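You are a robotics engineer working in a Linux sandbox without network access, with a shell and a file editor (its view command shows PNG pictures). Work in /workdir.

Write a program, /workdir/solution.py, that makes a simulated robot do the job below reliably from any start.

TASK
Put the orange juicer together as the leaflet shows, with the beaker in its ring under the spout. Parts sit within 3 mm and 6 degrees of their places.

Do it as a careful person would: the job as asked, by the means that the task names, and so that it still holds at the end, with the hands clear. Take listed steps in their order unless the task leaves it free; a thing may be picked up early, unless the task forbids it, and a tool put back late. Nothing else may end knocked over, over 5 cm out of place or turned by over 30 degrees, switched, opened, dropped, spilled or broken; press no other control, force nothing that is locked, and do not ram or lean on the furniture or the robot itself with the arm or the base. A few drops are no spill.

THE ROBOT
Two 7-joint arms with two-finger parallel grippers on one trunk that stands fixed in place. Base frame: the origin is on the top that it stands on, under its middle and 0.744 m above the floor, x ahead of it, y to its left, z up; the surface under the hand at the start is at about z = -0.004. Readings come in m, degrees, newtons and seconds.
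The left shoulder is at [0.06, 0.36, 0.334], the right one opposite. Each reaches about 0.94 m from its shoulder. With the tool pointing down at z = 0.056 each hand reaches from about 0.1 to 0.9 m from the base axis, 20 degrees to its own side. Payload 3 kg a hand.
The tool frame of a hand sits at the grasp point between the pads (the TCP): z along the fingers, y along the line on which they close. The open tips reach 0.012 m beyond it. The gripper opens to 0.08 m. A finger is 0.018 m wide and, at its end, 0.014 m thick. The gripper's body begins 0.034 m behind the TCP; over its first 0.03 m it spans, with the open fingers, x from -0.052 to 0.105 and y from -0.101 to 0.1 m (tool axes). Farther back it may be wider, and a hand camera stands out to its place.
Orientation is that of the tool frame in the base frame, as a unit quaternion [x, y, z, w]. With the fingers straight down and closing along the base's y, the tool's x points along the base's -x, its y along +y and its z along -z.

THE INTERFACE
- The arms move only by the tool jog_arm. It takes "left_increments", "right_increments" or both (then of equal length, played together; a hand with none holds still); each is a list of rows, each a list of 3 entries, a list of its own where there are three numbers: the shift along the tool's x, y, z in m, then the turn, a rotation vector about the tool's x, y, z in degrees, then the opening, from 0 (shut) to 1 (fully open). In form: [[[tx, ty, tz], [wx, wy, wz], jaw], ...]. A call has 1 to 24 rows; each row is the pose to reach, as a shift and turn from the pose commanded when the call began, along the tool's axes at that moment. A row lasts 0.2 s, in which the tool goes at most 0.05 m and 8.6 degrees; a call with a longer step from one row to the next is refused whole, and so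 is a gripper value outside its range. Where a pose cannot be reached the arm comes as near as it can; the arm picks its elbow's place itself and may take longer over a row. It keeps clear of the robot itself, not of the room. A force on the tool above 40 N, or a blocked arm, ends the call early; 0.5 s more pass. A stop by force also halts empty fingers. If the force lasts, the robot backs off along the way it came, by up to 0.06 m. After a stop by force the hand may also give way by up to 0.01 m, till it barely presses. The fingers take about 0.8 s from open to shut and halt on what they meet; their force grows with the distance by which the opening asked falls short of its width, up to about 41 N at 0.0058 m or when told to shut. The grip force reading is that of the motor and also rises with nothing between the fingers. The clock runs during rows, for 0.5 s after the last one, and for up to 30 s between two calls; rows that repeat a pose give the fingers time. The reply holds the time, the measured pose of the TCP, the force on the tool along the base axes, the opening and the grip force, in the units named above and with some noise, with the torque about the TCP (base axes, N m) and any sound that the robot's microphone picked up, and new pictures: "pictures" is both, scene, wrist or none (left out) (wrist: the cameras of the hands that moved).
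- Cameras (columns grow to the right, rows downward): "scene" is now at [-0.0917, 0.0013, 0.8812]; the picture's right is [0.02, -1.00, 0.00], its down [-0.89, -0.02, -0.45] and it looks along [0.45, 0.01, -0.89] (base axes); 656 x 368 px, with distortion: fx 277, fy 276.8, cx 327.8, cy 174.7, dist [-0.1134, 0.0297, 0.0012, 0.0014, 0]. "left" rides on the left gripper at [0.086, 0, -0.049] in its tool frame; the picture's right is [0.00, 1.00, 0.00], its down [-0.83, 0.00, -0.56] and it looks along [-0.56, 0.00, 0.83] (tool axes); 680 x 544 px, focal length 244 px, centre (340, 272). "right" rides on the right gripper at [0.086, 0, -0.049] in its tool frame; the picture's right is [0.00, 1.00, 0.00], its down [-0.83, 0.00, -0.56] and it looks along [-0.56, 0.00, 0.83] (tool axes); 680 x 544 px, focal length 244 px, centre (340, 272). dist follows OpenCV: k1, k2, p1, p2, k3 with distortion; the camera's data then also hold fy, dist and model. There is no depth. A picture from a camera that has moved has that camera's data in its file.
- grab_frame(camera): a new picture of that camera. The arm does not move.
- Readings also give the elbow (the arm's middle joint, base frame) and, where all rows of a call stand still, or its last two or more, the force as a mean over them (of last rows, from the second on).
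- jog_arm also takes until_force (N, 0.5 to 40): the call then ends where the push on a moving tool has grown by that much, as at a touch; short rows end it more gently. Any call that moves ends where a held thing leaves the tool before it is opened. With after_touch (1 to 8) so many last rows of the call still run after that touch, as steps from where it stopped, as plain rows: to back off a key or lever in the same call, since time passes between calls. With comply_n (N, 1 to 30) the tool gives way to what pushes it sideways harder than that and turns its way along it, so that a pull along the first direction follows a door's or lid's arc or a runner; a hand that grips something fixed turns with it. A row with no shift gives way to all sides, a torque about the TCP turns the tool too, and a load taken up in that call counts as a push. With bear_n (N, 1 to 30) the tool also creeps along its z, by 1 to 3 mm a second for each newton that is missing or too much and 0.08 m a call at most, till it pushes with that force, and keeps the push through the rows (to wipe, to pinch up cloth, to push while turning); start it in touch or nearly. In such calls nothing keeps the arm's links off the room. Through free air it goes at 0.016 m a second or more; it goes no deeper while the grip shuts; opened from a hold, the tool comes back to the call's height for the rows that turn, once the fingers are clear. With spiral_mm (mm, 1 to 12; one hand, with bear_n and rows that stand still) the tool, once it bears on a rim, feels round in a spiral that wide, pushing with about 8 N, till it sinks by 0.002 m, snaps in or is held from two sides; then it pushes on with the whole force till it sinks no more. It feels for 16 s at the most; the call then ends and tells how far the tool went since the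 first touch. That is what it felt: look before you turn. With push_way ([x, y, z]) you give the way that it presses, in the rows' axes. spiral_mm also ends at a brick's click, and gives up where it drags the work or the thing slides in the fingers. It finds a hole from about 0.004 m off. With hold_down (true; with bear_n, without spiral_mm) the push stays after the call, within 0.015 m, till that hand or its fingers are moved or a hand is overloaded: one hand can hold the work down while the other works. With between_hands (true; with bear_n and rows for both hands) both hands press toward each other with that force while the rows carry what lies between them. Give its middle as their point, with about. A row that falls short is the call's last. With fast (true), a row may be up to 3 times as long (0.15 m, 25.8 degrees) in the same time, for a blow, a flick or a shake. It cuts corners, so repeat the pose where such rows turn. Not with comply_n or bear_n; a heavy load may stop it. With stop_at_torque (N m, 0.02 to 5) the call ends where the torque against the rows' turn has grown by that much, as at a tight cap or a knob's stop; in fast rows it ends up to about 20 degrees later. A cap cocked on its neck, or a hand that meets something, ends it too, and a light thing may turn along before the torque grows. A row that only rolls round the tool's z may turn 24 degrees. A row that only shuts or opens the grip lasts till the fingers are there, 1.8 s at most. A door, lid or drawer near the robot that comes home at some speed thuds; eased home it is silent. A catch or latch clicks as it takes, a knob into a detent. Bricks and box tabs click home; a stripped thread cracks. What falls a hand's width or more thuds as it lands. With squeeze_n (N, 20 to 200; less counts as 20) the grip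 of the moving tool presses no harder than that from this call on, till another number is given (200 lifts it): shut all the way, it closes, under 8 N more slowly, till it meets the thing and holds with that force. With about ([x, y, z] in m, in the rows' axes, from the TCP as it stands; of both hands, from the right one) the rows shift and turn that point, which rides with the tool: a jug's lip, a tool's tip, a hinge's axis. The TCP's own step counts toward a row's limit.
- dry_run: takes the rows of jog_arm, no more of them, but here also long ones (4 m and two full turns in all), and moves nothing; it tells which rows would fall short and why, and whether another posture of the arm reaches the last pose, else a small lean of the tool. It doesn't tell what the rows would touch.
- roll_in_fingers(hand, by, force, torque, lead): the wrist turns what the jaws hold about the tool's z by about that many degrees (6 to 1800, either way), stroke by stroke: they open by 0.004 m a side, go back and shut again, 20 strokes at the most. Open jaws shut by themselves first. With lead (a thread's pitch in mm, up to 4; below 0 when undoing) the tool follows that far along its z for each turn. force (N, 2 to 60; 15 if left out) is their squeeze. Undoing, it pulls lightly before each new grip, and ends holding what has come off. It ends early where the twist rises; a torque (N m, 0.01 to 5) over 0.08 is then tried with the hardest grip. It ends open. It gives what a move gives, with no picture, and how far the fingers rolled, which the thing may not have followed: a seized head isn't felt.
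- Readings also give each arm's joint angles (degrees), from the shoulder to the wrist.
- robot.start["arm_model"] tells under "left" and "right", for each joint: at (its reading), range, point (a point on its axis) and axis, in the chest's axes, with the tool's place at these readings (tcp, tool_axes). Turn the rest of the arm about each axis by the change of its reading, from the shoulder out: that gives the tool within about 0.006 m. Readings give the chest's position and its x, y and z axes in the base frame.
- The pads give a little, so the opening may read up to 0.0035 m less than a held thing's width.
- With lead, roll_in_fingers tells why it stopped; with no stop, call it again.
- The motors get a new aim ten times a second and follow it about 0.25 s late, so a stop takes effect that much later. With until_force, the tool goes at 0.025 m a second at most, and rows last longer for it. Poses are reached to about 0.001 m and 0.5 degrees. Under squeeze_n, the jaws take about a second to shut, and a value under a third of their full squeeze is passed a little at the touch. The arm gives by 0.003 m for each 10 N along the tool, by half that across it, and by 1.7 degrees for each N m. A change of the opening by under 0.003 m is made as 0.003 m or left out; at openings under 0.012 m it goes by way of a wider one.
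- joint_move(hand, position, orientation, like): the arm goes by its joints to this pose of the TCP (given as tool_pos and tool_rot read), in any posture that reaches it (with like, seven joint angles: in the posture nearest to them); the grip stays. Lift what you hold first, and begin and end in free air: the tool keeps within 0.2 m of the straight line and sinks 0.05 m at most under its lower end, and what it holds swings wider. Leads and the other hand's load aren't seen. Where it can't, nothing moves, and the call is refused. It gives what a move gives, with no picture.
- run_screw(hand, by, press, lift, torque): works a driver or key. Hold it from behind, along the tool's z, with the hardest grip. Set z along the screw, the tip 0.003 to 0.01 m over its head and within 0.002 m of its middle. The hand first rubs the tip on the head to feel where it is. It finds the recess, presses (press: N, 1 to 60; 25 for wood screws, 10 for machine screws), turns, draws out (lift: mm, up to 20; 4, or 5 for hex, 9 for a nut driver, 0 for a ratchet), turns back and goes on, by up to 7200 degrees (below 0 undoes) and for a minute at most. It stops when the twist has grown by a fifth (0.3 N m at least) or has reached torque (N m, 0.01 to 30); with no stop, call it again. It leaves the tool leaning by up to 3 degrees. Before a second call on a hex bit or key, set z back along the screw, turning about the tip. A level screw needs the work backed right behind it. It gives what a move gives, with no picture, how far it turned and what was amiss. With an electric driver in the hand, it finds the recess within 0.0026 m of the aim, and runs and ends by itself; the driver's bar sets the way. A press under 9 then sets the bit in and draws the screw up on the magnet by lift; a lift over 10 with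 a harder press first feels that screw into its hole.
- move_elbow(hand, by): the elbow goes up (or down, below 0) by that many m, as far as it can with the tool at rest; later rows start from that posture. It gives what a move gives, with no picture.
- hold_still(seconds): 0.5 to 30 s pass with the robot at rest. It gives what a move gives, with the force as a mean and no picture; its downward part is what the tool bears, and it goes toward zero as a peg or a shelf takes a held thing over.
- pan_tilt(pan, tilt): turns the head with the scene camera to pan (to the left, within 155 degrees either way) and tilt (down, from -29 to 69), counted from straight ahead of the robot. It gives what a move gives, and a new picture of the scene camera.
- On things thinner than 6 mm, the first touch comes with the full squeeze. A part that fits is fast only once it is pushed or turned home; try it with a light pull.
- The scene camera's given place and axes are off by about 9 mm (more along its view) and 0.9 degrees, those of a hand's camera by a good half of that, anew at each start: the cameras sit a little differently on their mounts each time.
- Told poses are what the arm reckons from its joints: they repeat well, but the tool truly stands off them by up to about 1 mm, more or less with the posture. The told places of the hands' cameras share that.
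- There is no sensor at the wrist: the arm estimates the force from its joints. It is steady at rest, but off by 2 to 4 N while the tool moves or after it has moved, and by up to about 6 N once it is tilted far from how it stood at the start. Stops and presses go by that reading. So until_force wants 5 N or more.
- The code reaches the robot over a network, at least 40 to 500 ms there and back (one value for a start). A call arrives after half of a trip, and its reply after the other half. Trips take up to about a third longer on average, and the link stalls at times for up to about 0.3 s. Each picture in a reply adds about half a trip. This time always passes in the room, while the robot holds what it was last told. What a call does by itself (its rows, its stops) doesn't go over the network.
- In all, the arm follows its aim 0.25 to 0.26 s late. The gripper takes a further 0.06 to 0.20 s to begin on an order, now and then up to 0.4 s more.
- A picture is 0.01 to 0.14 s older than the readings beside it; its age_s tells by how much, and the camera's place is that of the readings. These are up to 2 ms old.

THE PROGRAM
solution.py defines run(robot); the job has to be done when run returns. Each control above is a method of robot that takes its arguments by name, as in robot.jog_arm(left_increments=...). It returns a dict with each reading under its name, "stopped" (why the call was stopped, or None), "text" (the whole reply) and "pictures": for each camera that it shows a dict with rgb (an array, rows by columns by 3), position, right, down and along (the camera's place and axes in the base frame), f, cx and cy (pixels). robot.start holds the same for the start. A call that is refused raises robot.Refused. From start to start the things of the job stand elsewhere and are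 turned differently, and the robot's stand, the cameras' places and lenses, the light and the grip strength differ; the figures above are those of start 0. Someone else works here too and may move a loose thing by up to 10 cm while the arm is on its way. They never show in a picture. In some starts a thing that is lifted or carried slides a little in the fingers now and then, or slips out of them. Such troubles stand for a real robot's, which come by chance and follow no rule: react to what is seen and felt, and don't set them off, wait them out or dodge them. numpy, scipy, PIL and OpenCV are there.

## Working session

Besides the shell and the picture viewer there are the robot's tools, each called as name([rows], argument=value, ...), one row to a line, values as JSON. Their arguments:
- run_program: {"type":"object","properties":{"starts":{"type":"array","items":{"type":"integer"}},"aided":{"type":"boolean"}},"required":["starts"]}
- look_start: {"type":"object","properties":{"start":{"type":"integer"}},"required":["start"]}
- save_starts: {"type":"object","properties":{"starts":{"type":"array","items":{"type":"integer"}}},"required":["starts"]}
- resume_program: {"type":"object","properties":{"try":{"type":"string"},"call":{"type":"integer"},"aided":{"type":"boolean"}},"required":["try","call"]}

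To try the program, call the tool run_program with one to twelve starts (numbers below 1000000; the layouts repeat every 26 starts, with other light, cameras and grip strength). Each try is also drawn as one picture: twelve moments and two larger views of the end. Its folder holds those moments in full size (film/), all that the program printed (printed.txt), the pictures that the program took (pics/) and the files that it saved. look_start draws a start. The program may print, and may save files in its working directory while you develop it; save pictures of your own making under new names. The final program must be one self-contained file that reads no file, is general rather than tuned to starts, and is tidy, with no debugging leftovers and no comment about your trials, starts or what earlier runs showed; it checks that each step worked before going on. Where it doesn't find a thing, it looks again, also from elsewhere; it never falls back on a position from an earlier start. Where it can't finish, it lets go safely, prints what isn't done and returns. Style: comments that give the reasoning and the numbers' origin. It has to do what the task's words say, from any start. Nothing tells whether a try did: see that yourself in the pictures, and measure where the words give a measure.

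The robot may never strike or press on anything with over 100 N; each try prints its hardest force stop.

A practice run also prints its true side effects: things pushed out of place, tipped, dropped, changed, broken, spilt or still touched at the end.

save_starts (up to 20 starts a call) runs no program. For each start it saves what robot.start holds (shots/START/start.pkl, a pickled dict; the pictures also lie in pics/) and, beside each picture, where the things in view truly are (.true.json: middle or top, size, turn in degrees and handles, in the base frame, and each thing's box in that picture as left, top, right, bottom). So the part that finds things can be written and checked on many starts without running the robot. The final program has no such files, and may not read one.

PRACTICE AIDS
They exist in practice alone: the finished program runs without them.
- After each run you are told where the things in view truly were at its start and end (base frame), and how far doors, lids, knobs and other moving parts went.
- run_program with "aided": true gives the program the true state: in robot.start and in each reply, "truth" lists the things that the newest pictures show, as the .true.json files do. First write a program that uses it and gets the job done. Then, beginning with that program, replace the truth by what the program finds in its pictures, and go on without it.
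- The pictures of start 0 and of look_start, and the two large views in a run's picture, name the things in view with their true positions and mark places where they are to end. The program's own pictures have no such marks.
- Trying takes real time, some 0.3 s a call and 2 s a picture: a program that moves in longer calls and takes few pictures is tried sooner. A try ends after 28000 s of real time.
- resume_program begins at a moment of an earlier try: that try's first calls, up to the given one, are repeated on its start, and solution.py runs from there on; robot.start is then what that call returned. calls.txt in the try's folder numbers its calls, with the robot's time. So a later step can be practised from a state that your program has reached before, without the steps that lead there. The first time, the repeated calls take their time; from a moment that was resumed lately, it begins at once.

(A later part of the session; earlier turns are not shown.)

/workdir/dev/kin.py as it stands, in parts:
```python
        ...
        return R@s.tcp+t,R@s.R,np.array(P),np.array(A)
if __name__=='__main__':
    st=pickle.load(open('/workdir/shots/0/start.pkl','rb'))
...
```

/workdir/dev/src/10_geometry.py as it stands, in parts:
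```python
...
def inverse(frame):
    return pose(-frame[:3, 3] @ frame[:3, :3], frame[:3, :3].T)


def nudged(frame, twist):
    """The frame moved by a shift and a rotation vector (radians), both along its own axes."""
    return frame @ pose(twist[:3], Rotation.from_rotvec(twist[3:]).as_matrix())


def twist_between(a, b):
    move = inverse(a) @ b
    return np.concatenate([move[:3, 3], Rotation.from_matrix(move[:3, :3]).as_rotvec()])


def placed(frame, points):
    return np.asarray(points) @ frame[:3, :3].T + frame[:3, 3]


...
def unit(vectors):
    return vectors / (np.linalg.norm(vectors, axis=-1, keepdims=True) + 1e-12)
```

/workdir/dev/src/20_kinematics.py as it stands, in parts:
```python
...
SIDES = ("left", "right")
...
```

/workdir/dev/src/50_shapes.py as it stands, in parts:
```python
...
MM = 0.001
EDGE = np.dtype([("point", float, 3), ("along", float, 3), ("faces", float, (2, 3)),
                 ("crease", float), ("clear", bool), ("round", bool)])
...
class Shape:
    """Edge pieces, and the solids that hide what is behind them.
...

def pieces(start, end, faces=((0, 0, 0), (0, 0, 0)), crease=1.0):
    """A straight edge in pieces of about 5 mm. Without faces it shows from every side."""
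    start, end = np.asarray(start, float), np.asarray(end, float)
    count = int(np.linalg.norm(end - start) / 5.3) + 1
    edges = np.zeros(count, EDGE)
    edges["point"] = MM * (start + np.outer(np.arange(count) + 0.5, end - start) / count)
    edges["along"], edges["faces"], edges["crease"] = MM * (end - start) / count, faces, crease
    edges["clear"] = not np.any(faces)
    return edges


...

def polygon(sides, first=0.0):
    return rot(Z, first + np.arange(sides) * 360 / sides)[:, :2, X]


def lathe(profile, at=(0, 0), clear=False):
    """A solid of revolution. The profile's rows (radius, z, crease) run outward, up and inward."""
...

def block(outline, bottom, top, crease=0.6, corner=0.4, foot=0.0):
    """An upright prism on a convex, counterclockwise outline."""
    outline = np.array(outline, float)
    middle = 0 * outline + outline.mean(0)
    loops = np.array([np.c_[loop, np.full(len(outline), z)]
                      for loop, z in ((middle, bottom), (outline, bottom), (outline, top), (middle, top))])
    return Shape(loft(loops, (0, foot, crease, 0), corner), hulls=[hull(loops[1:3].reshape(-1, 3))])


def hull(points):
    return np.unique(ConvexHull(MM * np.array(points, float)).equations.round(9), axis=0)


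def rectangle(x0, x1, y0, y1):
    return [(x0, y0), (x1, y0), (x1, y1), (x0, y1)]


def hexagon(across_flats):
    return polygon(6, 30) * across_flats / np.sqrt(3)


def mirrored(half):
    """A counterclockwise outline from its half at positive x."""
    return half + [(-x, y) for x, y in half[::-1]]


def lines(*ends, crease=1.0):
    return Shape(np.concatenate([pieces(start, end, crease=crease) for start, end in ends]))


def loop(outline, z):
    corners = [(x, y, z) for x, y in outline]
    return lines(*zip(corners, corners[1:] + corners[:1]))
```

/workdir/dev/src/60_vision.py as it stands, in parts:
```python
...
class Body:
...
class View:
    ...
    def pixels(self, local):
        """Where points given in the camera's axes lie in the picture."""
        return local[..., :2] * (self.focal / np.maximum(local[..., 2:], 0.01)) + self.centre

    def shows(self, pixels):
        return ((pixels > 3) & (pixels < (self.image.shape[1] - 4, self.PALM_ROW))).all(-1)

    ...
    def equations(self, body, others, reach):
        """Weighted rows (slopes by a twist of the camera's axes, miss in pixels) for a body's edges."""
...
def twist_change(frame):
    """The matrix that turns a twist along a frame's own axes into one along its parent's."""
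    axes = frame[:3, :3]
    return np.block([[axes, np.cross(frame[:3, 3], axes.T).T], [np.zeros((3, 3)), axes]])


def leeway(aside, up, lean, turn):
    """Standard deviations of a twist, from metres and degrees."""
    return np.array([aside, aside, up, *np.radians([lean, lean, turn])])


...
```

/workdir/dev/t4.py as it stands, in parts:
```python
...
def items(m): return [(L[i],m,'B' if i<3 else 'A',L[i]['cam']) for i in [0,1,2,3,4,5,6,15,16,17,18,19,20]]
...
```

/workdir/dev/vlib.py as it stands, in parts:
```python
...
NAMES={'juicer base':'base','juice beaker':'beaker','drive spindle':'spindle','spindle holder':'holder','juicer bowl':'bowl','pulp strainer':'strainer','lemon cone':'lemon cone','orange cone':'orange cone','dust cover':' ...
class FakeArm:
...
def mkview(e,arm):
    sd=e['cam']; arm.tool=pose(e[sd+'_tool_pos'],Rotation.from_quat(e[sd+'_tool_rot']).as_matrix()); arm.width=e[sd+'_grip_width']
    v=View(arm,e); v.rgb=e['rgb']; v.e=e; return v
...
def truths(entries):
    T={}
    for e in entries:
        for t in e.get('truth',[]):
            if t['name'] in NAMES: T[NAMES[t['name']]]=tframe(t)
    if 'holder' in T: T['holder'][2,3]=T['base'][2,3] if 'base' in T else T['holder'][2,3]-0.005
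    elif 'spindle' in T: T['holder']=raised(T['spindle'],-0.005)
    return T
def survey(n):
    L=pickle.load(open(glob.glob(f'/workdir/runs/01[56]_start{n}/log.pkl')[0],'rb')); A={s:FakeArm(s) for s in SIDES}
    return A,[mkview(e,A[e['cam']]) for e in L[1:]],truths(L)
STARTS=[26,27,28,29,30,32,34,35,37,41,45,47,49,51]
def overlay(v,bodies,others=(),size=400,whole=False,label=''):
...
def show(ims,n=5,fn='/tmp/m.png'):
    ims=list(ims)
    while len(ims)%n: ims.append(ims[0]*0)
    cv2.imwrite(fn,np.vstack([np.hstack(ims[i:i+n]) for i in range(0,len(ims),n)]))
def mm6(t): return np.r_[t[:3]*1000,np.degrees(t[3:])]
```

View /tmp/m.png

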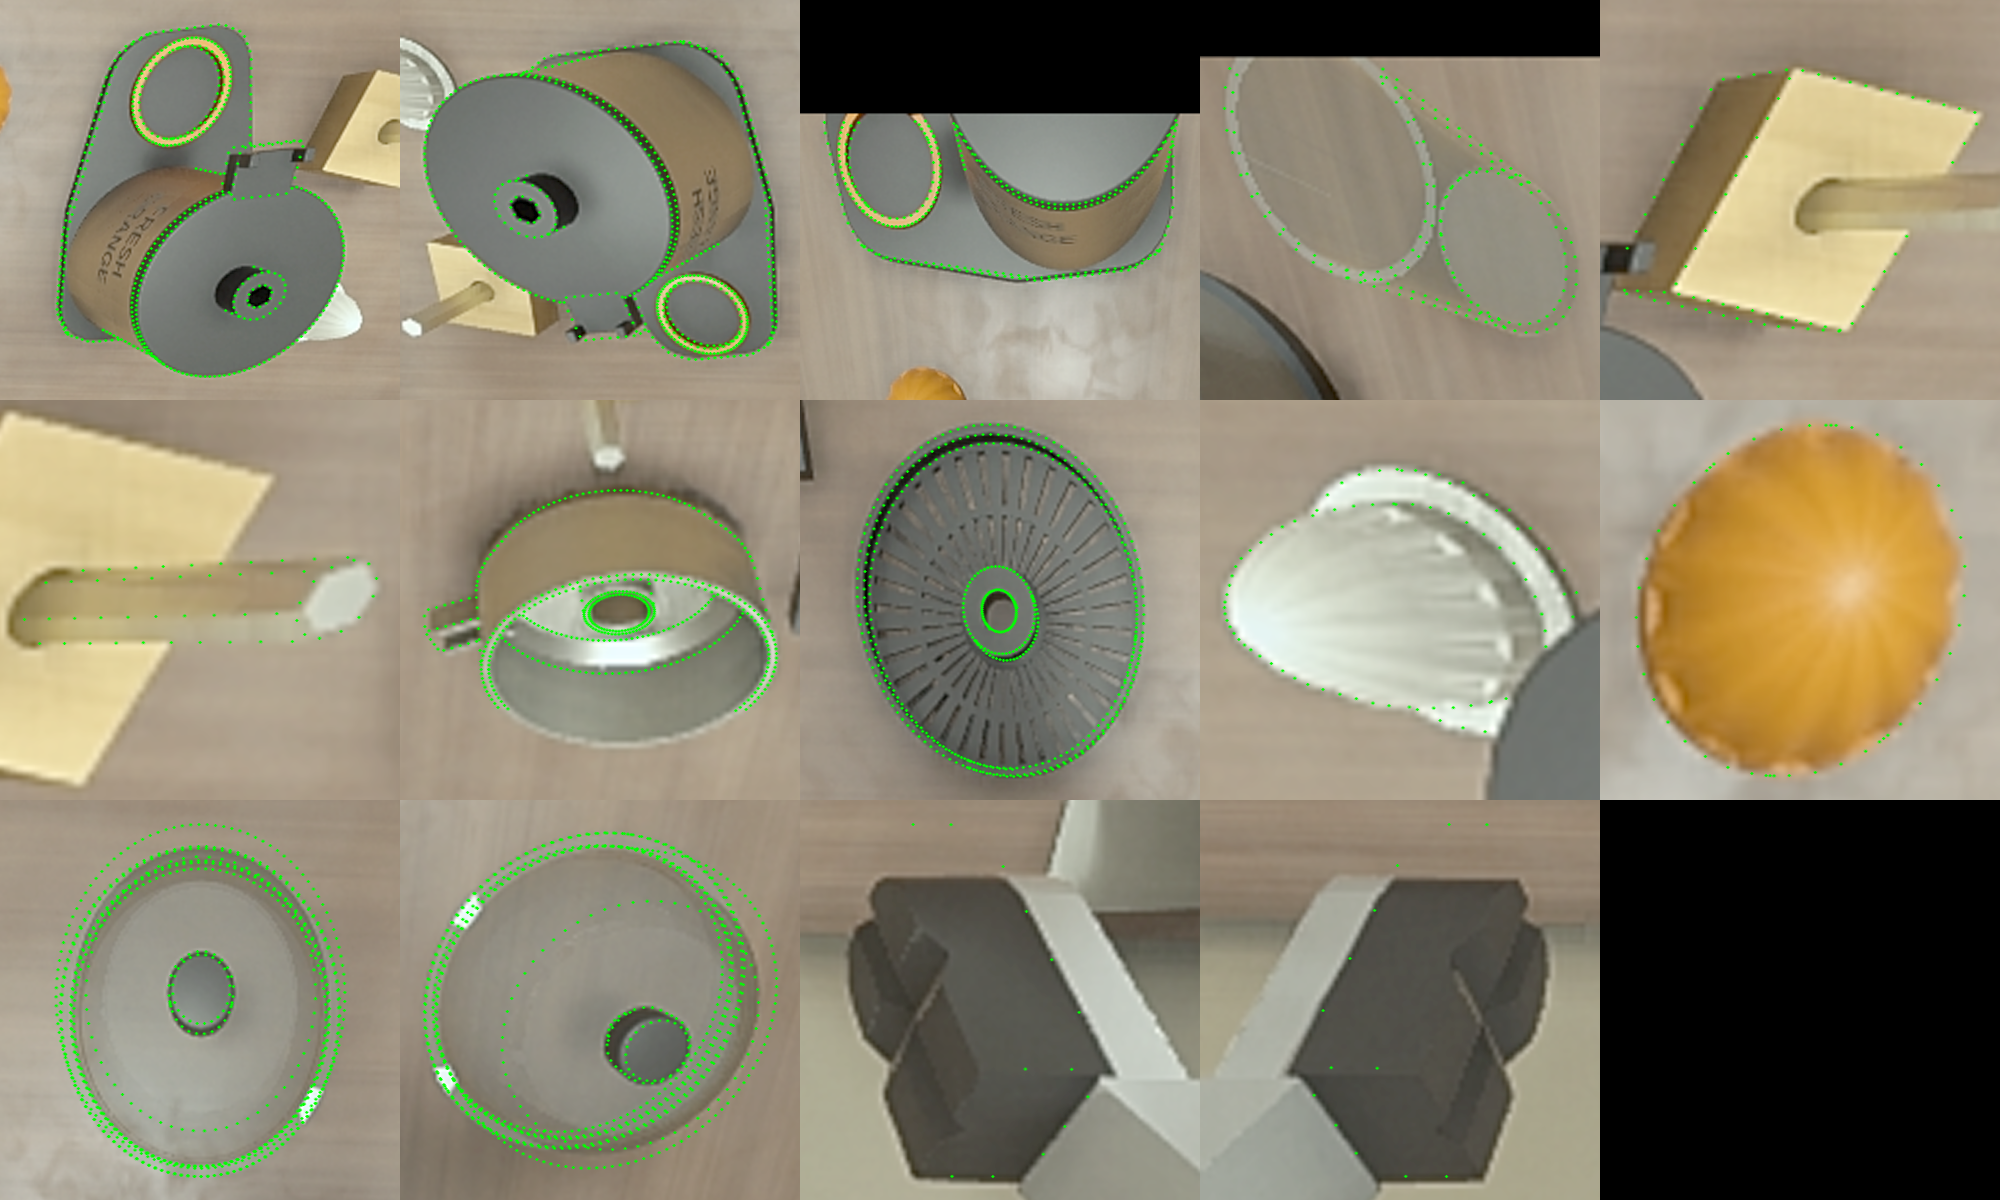

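```bash
cd /workdir/dev && cat > parts_template.txt <<'E'
# Sizes in mm, fitted to calibrated pictures. Each part stands on z = 0, round its own axis;
# the base's ring and fork and the bowl's spout lie toward -y.
RING_OFFSET = <ring=108.9>
SHAPES = {
    "base": (lathe([(65, <zp=10.5>, 0), (<rb=64>, <zp>, 0.5), (<rt=57>, <zc=94>, 0), (<rd=58.1>, <zc>, 0.6), (<rd>, <zd=99.1>, 0.6), (55, <zt=100.4>, 0),
                    (0, <zt>, 0)])
             + lathe([(15, <zt>, 0), (<rs=13.75>, <zt>, 0.4), (<rs>, 116, 0.5), (0, 116, 0)])
             + loop(hexagon(<af=12.4>), 116.1)
             + lathe([(32, <zp>, 0), (<ro=31.1>, <zp>, 1), (<ro>, <zr=15>, 0.2), (<ri=27>, <zr>, 0.2), (<ri>, <zp>, 1), (0, <zp>, 0)],
                     at=(0, -RING_OFFSET))
             + block(mirrored([(<p0x=22>, <p0y=-146>), (<p1x=36>, <p1y=-140>), (<p2x=44>, <p2y=-127>), (<p3x=66>, <p3y=-25>),
                               (<p4x=64>, <p4y=40>), (<p5x=57>, <p5y=58>), (<p6x=40>, <p6y=66>)]), <zf=3>, <zp>, 0.4, 0)
             + block(rectangle(-<fw=16>, <fw>, <fy=-76>, -54), 92, 100, 0, 0)),
    "beaker": lathe([(0, 0, 0), (<k0=25>, <kz0=0>, 0.6), (<k1=29>, 75, 1), (<k2=27>, 75, 1), (<k3=23>, <kz=3>, 1), (0, <kz>, 0)], clear=True),
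    "spindle": block(hexagon(<saf=12>), 0, <sh=70>),
    "holder": block(rectangle(-<hw=30>, <hw>, -<hw>, <hw>), 0, <hh=24>),
    "bowl": (lathe([(0, 0, 0), (<w0=58>, 0, 0), (<w1=68.5>, <wz1=12>, 0), (<w2=68.5>, <wz2=45>, 1), (<w3=65>, <wz2>, 1), (<w4=65>, <wz4=17>, 0.5),
                    (<w5=55>, <wz5=7>, 0.5), (<w6=17>, <wz6=5>, 0), (<w6>, <wz7=22>, 0.6), (<w8=14.5>, <wz7>, 0.8), (<w8>, 0, 0)])
             + block(rectangle(-<sw=9>, <sw>, <sy=-99>, -67), <sz0=2>, <sz1=12>, 0.8, 0.2)),
    "strainer": lathe([(0, 0, 0), (<t0=63>, <tz0=0>, 0), (<t1=63>, <tz1=10>, 0.6), (<t2=60>, <tz1>, 0.6), (<t3=60>, <tz3=3>, 0.3), (<t4=15.5>, <tz3>, 0.3),
                       (<t4>, <tz4=16>, 0.6), (<t5=7.5>, <tz4>, 0.8), (<t5>, 0, 0)]),
    "lemon cone": lathe([(0, 0, 0), (<l0=27>, 0, 0), (<l0>, <lz=3>, 0.4), (<l1=20.4>, <lz>, 0.3), (<l2=20.4>, 12, 0), (<l3=18.5>, 22, 0),
                         (<l4=14>, 32, 0), (<l5=7>, 40, 0), (0, <lt=43>, 0)]),
    "orange cone": lathe([(0, 0, 0), (<o0=29>, 0, 0), (<o1=29>, 12, 0), (<o2=27>, 25, 0), (<o3=21>, 38, 0), (<o4=10>, 50, 0),
                          (0, <ot=54>, 0)]),
    "cover": (lathe([(<c0=64>, 0, 0), (<c0>, <cz0=7>, 0.6), (<c1=68.5>, <cz0>, 1), (<c2=64>, <cz1=10>, 0), (<c3=62>, <cz3=44>, 0), (<c4=46>, <cz4=62>, 0), (0, <cz4>, 0)],
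                    clear=True)
              + lathe([(0, <nz0=62>, 0), (<n0=8>, <nz0>, 0), (<n0>, <nz1=74>, 0), (<n1=12.5>, <nz1>, 0), (<n1>, <nz2=86>, 0), (<n2=11>, 88, 0.3), (0, 88, 0)])),
}
# The borders of a finger's rubber tip, and the whole finger as a solid; y points away from the pad.
FINGER = (lines(((8.7, 2, <fa=9>), (8.7, 7, <fa>)), ((8.7, <fb=9>, 7), (8.7, <fc=9>, -6)),
                ((7, <fd=9>, -8), (-7, <fe=9>, -8)), ((-8.7, 2, <ff=-8>), (-8.7, 7, <ff>)), step=2)
          + solid([(x, y, z) for x in (-8, 8) for y in (-0.5, 14) for z in (-7, 8)])
          + solid([(x, y, z) for x in (-10, 10) for y, z in ((10, -10), (16, -10), (12, -40), (28, -40))]))
E
python3 - <<'E'
s=open('src/50_shapes.py').read()
s=s.replace('''def pieces(start, end, faces=((0, 0, 0), (0, 0, 0)), crease=1.0):
    """A straight edge in pieces of about 5 mm. Without faces it shows from every side."""''','''def pieces(start, end, faces=((0, 0, 0), (0, 0, 0)), crease=1.0, step=5.3):
    """A straight edge in pieces no longer than the step. Without faces it shows from every side."""''').replace("/ 5.3) + 1","/ step) + 1")
s=s.replace('''    return Shape(loft(loops, (0, foot, crease, 0), corner), hulls=[hull(loops[1:3].reshape(-1, 3))])


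def hull(points):
    return np.unique(ConvexHull(MM * np.array(points, float)).equations.round(9), axis=0)
''','''    return Shape(loft(loops, (0, 0, crease, 0), corner)) + solid(loops[1:3].reshape(-1, 3))


def solid(corners):
    """The convex hull of some corners, which only hides things."""
    planes = ConvexHull(MM * np.array(corners, float)).equations
    return Shape(np.zeros(0, EDGE), hulls=[np.unique(planes.round(9), axis=0)])
''').replace("corner=0.4, foot=0.0","corner=0.4")
s=s.replace('''def lines(*ends, crease=1.0):
    return Shape(np.concatenate([pieces(start, end, crease=crease) for start, end in ends]))''','''def lines(*ends, step=5.3):
    return Shape(np.concatenate([pieces(start, end, step=step) for start, end in ends]))''')
# faster loft
a=s.index('def pieces'); b=s.index('def polygon')
s=s[:a]+'''def pieces(starts, ends, faces=0.0, creases=1.0, step=5.3):
    """Straight edges in pieces no longer than the step. Without faces they show from every side."""
    whole = np.zeros(starts.shape[:-1], EDGE)
    whole["point"], whole["along"], whole["faces"], whole["crease"] = starts, ends - starts, faces, creases
    counts = (np.linalg.norm(ends - starts, axis=-1).ravel() / step).astype(int) + 1
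    edges = np.repeat(whole.ravel(), counts)
    edges["along"] *= MM / np.repeat(counts, counts)[:, None]
    edges["point"] = MM * edges["point"] + np.concatenate([np.arange(n) + 0.5 for n in counts])[:, None] * edges["along"]
    edges["clear"] = not np.any(faces)
    return edges


def loft(loops, creases, corner):
    """Edges of the skin over loops of points (loops, corners, 3) that run counterclockwise."""
    onward = np.roll(loops, -1, 1)
    normals = unit(np.cross(onward[1:] - loops[:-1], loops[1:] - onward[:-1]))
    return np.concatenate([
        pieces(loops[1:-1], onward[1:-1], np.stack([normals[:-1], normals[1:]], 2), np.array(creases)[1:-1, None], 8),
        pieces(loops[:-1], loops[1:], np.stack([np.roll(normals, 1, 1), normals], 2),
               corner * (np.abs(normals[..., Z]) < 0.5))[::1]])


'''.replace("[::1]","")+s[b:]
s=s.replace("    return Shape(np.concatenate([pieces(start, end, step=step) for start, end in ends]))","    return Shape(pieces(*np.array(ends, float).swapaxes(0, 1), step=step))")
open('src/50_shapes.py','w').write(s)
E
cat > geo.py <<'E'
import re,json,os
from vlib import *
import vlib
from scipy.spatial import cKDTree
TPL=open('/workdir/dev/parts_template.txt').read()
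P0={k:float(v) for k,v in re.findall(r'<(\w+)=([-\d.]+)>',TPL)}
def text(P,nd=None): return re.sub(r'<(\w+)(=[-\d.]+)?>',lambda m:(f'{round(P[m[1]],nd):g}' if nd else repr(float(P[m[1]]))),TPL)
def build(P):
    g=dict(vars(vlib)); exec(text(P),g); return dict(g['SHAPES'],finger=g['FINGER'])
def load():
    P=dict(P0)
    if os.path.exists('geo.json'): P.update({k:v for k,v in json.load(open('geo.json')).items() if k in P})
    return P
def save(P):
    json.dump(P,open('geo.json','w')); open('src/55_parts.py','w').write(text(P,1)+'\n\n')
if __name__=='__main__': save(load())
E
python3 - <<'E'
import re
T=open('/workdir/dev/parts_template.txt').read()
P={k:v for k,v in re.findall(r'<(\w+)=([-\d.]+)>',T)}
open('/workdir/dev/src/55_parts.py','w').write(re.sub(r'<(\w+)(=[-\d.]+)?>',lambda m:P[m[1]],T))
E
cat > g1.py <<'E'
# joint fit of shape sizes, mounts and poses
from geo import *
def datasets(starts):
    D=[]
    for n in starts:
        A,V,T=survey(n); D.append(dict(name=n,arms=A,groups=[([v for v in V if v.arm.side==s],{k:f.copy() for k,f in T.items() if k!='leaflet'}) for s in SIDES]))
    return D
def closeups(fn,name):
    L=pickle.load(open(fn,'rb')); A={s:FakeArm(s) for s in SIDES}; G=[]
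    for i,e in enumerate(L):
        if e['cam']=='scene': continue
        T={k:f for k,f in truths(L[:i+1]).items() if k!='leaflet'}; T['holder']=truths(L[:1]).get('holder',T.get('holder'))
        seen={NAMES.get(t['name']) for t in e['truth']}|({'base'} if 'base' in T else set())
        v=mkview(e,A[e['cam']]); v.i=i; G.append(([v],{k:f.copy() for k,f in T.items() if k in seen and f is not None}))
    return dict(name=name,arms=A,groups=G,close=True)
def solve(D,P,free,reaches,only=None,damp=0.0015,use_fingers=True):
    for d in D:
        if 'prior' not in d: d['prior']=[{k:f.copy() for k,f in g[1].items()} for g in d['groups']]
    for it,reach in enumerate(reaches):
        S=build(P); dS={n:np.zeros((len(s.edges),3,len(free))) for n,s in S.items()}
        if it==0 or True:
            for j,k in enumerate(free):
                S2=build({**P,k:P[k]+1e-6})
                for n in S:
                    if len(S2[n].edges)==len(S[n].edges): dS[n][:,:,j]=(S2[n].edges['point']-S[n].edges['point'])/1e-9
        trees={n:cKDTree(s.edges['point']) for n,s in S.items()}; nf=len(free); NN=np.eye(nf)/damp**2; bb=np.zeros(nf); back=[]; tal={}
        for d in D:
            for side,arm in d['arms'].items():
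                N=np.zeros((nf+6,nf+6)); b=np.zeros(nf+6); pr=leeway(.004,.004,.6,.6)**-2.; N[nf:,nf:]=np.diag(pr); b[nf:]=-twist_between(np.eye(4),arm.mount)*pr; loc=[]
                for (views,F),F0 in zip(d['groups'],d['prior']):
                    if views[0].arm is not arm: continue
                    B={n:Body(S[n],f) for n,f in F.items()}
                    for v in views:
                        for f in v.fingers: f.shape=S['finger']
                    for n in list(B)+['finger']*use_fingers:
                        if only and n not in only: continue
                        M=np.zeros((nf+12,nf+12)); m=np.zeros(nf+12)
                        for v in views:
                            for body in ([B[n]] if n!='finger' else v.fingers if v.e[side+'_grasp_force']<3 else []):
                                rec=[]; ol=v.outline; v.outline=lambda *a:(rec.append(ol(*a)),rec[-1])[1]
                                sl,miss,fo=v.equations(body,list(B.values()),reach); del v.outline; tal[n]=tal.get(n,0)+fo
                                if not len(miss): continue
                                l=rec[0][0]; l=l[v.shows(v.pixels(l))]; tc=inverse(v.frame)@body.frame
                                ix=trees[n].query(placed(inverse(tc),l))[1]; own=sl@twist_change(tc)
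                                R=np.c_[np.einsum('ni,nij->nj',own[:,:3],dS[n][ix]),-sl,own*(n!='finger')]
                                M+=R.T@R; m+=R.T@miss
                        sg=leeway(.0006,.0005,.4 if d.get('close') else .02,1.) if not(d.get('close') and n!='finger' and F0[n][2,3]>0.008) else leeway(.0007,.0007,.8,1.5)
                        if n!='finger': m[-6:]-=twist_between(F0[n],F[n])/sg**2
                        Q=np.linalg.inv(M[-6:,-6:]+np.diag(sg**-2.)); C=M[:-6,-6:]; N+=M[:-6,:-6]-C@Q@C.T; b+=m[:-6]-C@Q@m[-6:]
                        if n!='finger': loc.append((F,n,Q,C,m[-6:]))
                Q=np.linalg.inv(N[nf:,nf:]); C=N[:nf,nf:]; NN+=N[:nf,:nf]-C@Q@C.T; bb+=b[:nf]-C@Q@b[nf:]; back.append((arm,Q,C,b[nf:],loc))
        x=np.linalg.solve(NN,bb) if nf else np.zeros(0)
        for k,dx in zip(free,x): P[k]+=dx*1000
        for arm,Q,C,b,loc in back:
            y=Q@(b-C.T@x); arm.mount=nudged(arm.mount,y)
            for F,n,Q2,C2,m in loc: F[n]=nudged(F[n],Q2@(m-C2.T@np.r_[x,y]))
    print(reach,{n:round(t[0]/t[1],2) for n,t in tal.items()})
    if nf: sd=np.sqrt(np.diag(np.linalg.inv(NN)))*1000; print(' '.join(f'{k}={P[k]:.1f}'+(f'({s:.1f})' if s>0.3 else '') for k,s in zip(free,sd)))
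def state(D): return {d['name']:({s:a.mount for s,a in d['arms'].items()},[g[1] for g in d['groups']],d['prior']) for d in D}
def restore(D,st):
    for d in D:
        if d['name'] in st:
            m,F,pr=st[d['name']]; d['prior']=pr
            for s in m: d['arms'][s].mount=m[s]
            for g,f in zip(d['groups'],F): g[1].update(f)
def pic(D,P,name,i,n,size=400):
    d=[d for d in D if d['name']==name][0]; S=build(P)
    vs,F=[g for g in d['groups'] if g[0][0].i==i][0]; B={k:Body(S[k],f) for k,f in F.items()}
    return overlay(vs[0],[B[n]] if n!='finger' else vs[0].fingers[:1],list(B.values()),size,label=f'{i}')
E
cat > g2.py <<'E'
from g1 import *
P=load(); D=datasets(STARTS[:8]); t=time.time()
solve(D,P,[],(4,3,2,1.5,1),only=['base','holder','strainer','beaker'],use_fingers=False)
for d in D: print(d['name'],[mm6(twist_between(np.eye(4),a.mount)) for a in d['arms'].values()])
solve(D,P,['fa','fb','fc','fd','fe','ff'],(3,2,1.5,1,1),only=['base','holder','strainer','beaker','finger'])
for d in D: print(d['name'],[mm6(twist_between(np.eye(4),a.mount)) for a in d['arms'].values()])
print(time.time()-t); save(P)
C=[closeups('log13.pkl','c13')]
solve(C,P,[],(8,6,4,3,2,1.5,1)); print([mm6(twist_between(np.eye(4),a.mount)) for a in C[0]['arms'].values()])
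pickle.dump(state(D+C),open('gstate.pkl','wb'))
show([pic(C,P,'c13',i,n,500) for i,n in ((68,'cover'),(69,'cover'),(66,'cover'),(64,'cover'),(22,'bowl'),(21,'bowl'),(4,'beaker'),(33,'strainer'),(47,'lemon cone'),(57,'orange cone'),(15,'base'),(10,'finger'))],4)
E
python3 g2.py
```

```text
1 {'base': np.float64(0.58), 'beaker': np.float64(0.38), 'strainer': np.float64(0.55), 'holder': np.float64(0.72)}
26 [array([-1.16,  5.11, -7.3 , -0.6 ,  0.23,  0.32]), array([-0.87, -1.55, -4.1 , -0.21, -0.24,  0.53])]
27 [array([1.34, 2.74, 7.87, 0.45, 0.02, 0.17]), array([ 4.45,  0.67, -3.72, -0.09, -0.14,  0.12])]
28 [array([-3.92, -1.72,  7.19, -0.1 , -0.16, -0.1 ]), array([-0.79, -3.57,  4.11, -0.15, -0.2 , -0.42])]
29 [array([-1.62, -3.47, -7.54, -0.19, -0.08, -0.35]), array([ 3.99, -3.07, -7.36, -0.16,  0.28,  0.22])]
30 [array([-5.04,  5.59, -5.56, -0.24,  0.48,  0.43]), array([-0.42,  3.6 , -6.01,  0.23, -0.03, -0.56])]
32 [array([ 1.68,  2.3 , -1.51, -0.09, -0.24, -0.13]), array([-0.05, -0.53, -7.1 , -0.26,  0.17,  0.18])]
34 [array([-2.98,  1.7 ,  1.1 ,  0.33,  0.05, -0.4 ]), array([-2.44, -1.02, -3.56,  0.15, -0.31, -0.  ])]
35 [array([-7.41, -2.79, -9.8 , -0.47,  0.23,  0.34]), array([-0.24,  1.58, -8.81, -0.68,  0.31,  0.06])]
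1 {'base': np.float64(0.6), 'beaker': np.float64(0.38), 'strainer': np.float64(0.57), 'holder': np.float64(0.73), 'finger': np.float64(0.44)}
fa=9.8 fb=9.4 fc=9.6 fd=5.9 fe=5.9 ff=-5.8
26 [array([-1.39,  4.97, -7.12, -0.62,  0.27,  0.34]), array([-0.69, -1.75, -4.29, -0.23, -0.25,  0.49])]
27 [array([0.52, 1.94, 8.2 , 0.32, 0.16, 0.2 ]), array([ 4.87,  0.83, -4.15, -0.09, -0.18,  0.1 ])]
28 [array([-3.65, -1.99,  7.98, -0.11, -0.2 , -0.12]), array([-1.25, -3.63,  4.37, -0.15, -0.16, -0.38])]
29 [array([-1.61, -3.09, -7.82, -0.14, -0.08, -0.37]), array([ 2.97, -1.36, -8.7 ,  0.07,  0.5 ,  0.3 ])]
30 [array([-5.23,  6.16, -5.68, -0.18,  0.51,  0.46]), array([-0.46,  3.49, -5.9 ,  0.22, -0.02, -0.57])]
32 [array([ 2.01,  2.07, -1.51, -0.13, -0.28, -0.16]), array([-0.1 , -0.71, -7.05, -0.27,  0.17,  0.17])]
34 [array([-2.87,  2.29,  1.22,  0.41,  0.03, -0.4 ]), array([-2.07, -1.13, -3.64,  0.13, -0.37, -0.02])]
35 [array([ -5.06,  -3.41, -12.73,  -0.6 ,  -0.25,   0.19]), array([ 0.15,  2.1 , -8.79, -0.61,  0.32,  0.07])]
8.198282718658447
1 {'base': np.float64(0.49), 'beaker': np.float64(0.47), 'spindle': np.float64(0.53), 'bowl': np.float64(0.5), 'strainer': np.float64(0.37), 'lemon cone': np.float64(0.64), 'orange cone': np.float64(0.55), 'cover': np.float64(0.3), 'holder': np.float64(0.7), 'finger': np.float64(0.53)}
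[array([-0.44, -1.05, -8.67, -0.33, -0.41, -0.23]), array([-3.26, -2.38,  2.16,  0.24,  0.16,  0.05])]
```

View /tmp/m.png

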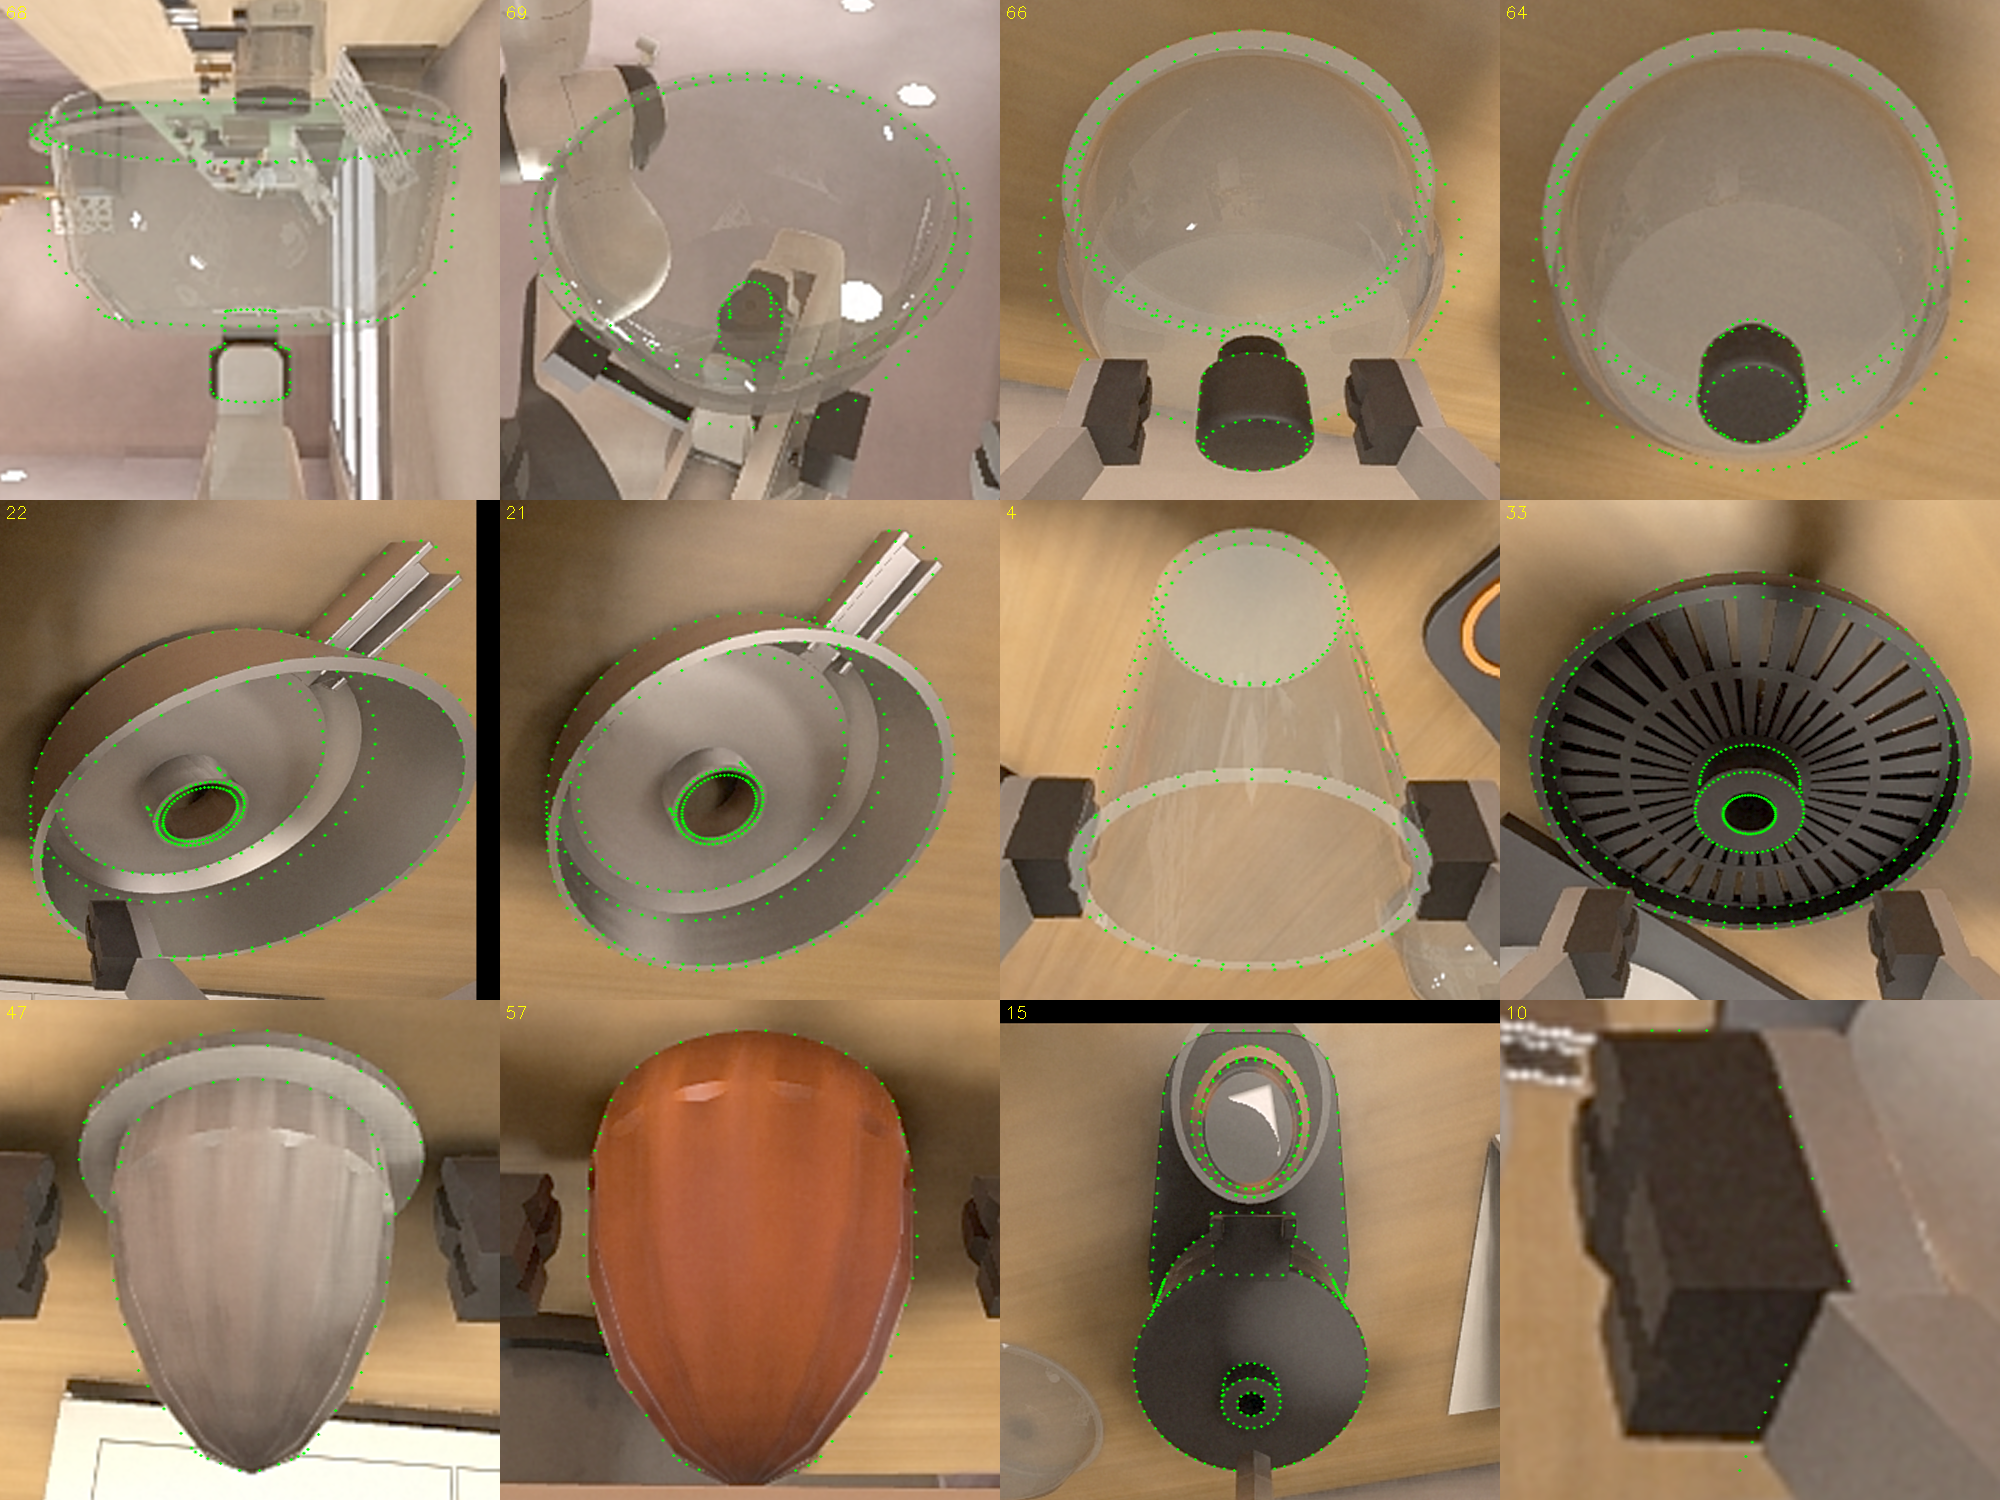

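```bash
cd /workdir/dev && python3 - <<'E'
s=open('parts_template.txt').read()
s=s.replace("+ block(rectangle(-<fw=16>, <fw>, <fy=-76>, -54), 92, 100, 0, 0)),","+ solid([(x, y, z) for x in (-17, 17) for y in (-78, -58) for z in (90, 104)])),")
a=s.index('    "cover"'); b=s.index('}\n')
s=s[:a]+'''    "cover": (lathe([(0, 0, 0), (<c0=64>, 0, 0.3), (<c0>, <cz0=8>, 0.6), (<c1=68.5>, <cz0>, 1), (<c2=63.5>, <cz1=11>, 0), (<c3=59>, <cz3=42>, 0),
                     (<c4=42>, <cz4=65>, 0.3), (0, <cz4>, 0)], clear=True)
              + lathe([(0, <nz0=66>, 0), (<n0=8>, <nz0>, 0), (<n0>, <nz1=73>, 0), (<n3=11>, <nz1>, 0), (<n1=12.5>, 75, 0), (<n1>, <nz2=86>, 0), (<n2=11>, 88, 0.3), (0, 88, 0)])),
'''+s[b:]
a=s.index('FINGER = ')
s=s[:a]+'''FINGER = (lines(((8.7, 2, <fa=9.3>), (8.7, 7, <fa>)), ((8.7, <fb=9.3>, 7), (8.7, <fc=9.3>, -5)),
                ((7, <fd=7.7>, -6), (-7, <fe=6.8>, -6)), ((-8.7, 1.5, <ff=-6>), (-8.7, 5.5, <ff>)), step=1.3)
          + solid([(x, y, z) for x in (-8.3, 8.3) for y in (-1, 14) for z in (-5, 8.5)])
          + solid([(x, y, z) for x in (-9, 9) for y, z in ((10.5, -7), (15, -7), (14, -40), (29, -40))]))
'''
s=s.replace('wz4=17','wz4=13').replace('w4=65','w4=64').replace('w6=17','w6=18').replace('w1=68.5','w1=67.5').replace('w5=55','w5=56').replace('wz5=7','wz5=6')
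open('parts_template.txt','w').write(s)
E
rm geo.json; cat > g3.py <<'E'
from g1 import *
P=load(); save(P); D=datasets(STARTS)+[closeups('log13.pkl','c13')]; restore(D,pickle.load(open('gstate.pkl','rb')))
solve(D,P,[],(4,3,2,1.5),only=['base','holder','strainer','beaker','bowl'],use_fingers=False)
solve(D,P,list(P),(2,2,1.5,1.5,1.5,1,1,1,1,.7,.7,.7)); save(P)
pickle.dump(state(D),open('gstate.pkl','wb'))
show([pic(D,P,'c13',i,n,500) for i,n in ((68,'cover'),(69,'cover'),(66,'cover'),(64,'cover'),(22,'bowl'),(24,'bowl'),(4,'beaker'),(35,'strainer'),(47,'lemon cone'),(57,'orange cone'),(4,'base'),(10,'finger'))],4)
E
time python3 g3.py
```

```text
1.5 {'base': np.float64(0.64), 'beaker': np.float64(0.5), 'bowl': np.float64(0.64), 'strainer': np.float64(0.58), 'holder': np.float64(0.76)}
0.7 {'base': np.float64(0.63), 'beaker': np.float64(0.51), 'spindle': np.float64(0.5), 'bowl': np.float64(0.62), 'strainer': np.float64(0.6), 'lemon cone': np.float64(0.7), 'orange cone': np.float64(0.61), 'cover': np.float64(0.36), 'holder': np.float64(0.75), 'finger': np.float64(0.68)}
ring=109.0 zp=10.3 rb=64.1 rt=58.4 zc=91.6 rd=57.9 zd=99.4 zt=100.5 rs=13.7 af=11.9 ro=31.1 zr=15.4 ri=27.2 p0x=22.1 p0y=-145.7 p1x=35.3 p1y=-139.7 p2x=44.0 p2y=-128.4 p3x=65.8 p3y=-40.1 p4x=65.8 p4y=40.9 p5x=56.5 p5y=57.3 p6x=40.5(0.3) p6y=65.9 zf=2.5 k0=26.0 kz0=0.8 k1=29.1 k2=26.1 k3=23.2 kz=4.1 saf=11.9 sh=69.6 hw=29.9 hh=23.4 w0=56.7 w1=68.0 wz1=9.7 w2=68.1 wz2=44.7 w3=64.9 w4=64.8 wz4=11.1 w5=58.2 wz5=3.6 w6=16.0 wz6=15.5(1.3) wz7=21.6 w8=16.0 sw=9.4 sy=-99.0(1.5) sz0=-0.5 sz1=11.1 t0=62.8 tz0=0.6 t1=62.7 tz1=10.7 t2=62.7 t3=62.7 tz3=1.5 t4=15.9 tz4=15.5 t5=7.4 l0=27.0 lz=2.9 l1=21.0 l2=20.8 l3=18.4 l4=13.3 l5=6.3 lt=42.8 o0=28.8 o1=28.9 o2=25.7 o3=19.8 o4=8.5 ot=53.1(1.5) c0=63.2 cz0=8.5 c1=68.7 c2=62.8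 cz1=11.8 c3=55.8 cz3=48.4 c4=39.9 cz4=65.2 nz0=66.3 n0=8.9 nz1=73.6 n3=12.6 n1=12.8 nz2=86.6 n2=11.9 fa=9.8 fb=9.4 fc=9.5 fd=7.8 fe=7.8 ff=-5.3
real	1m33.849s
user	2m24.233s
sys	0m1.346s
```

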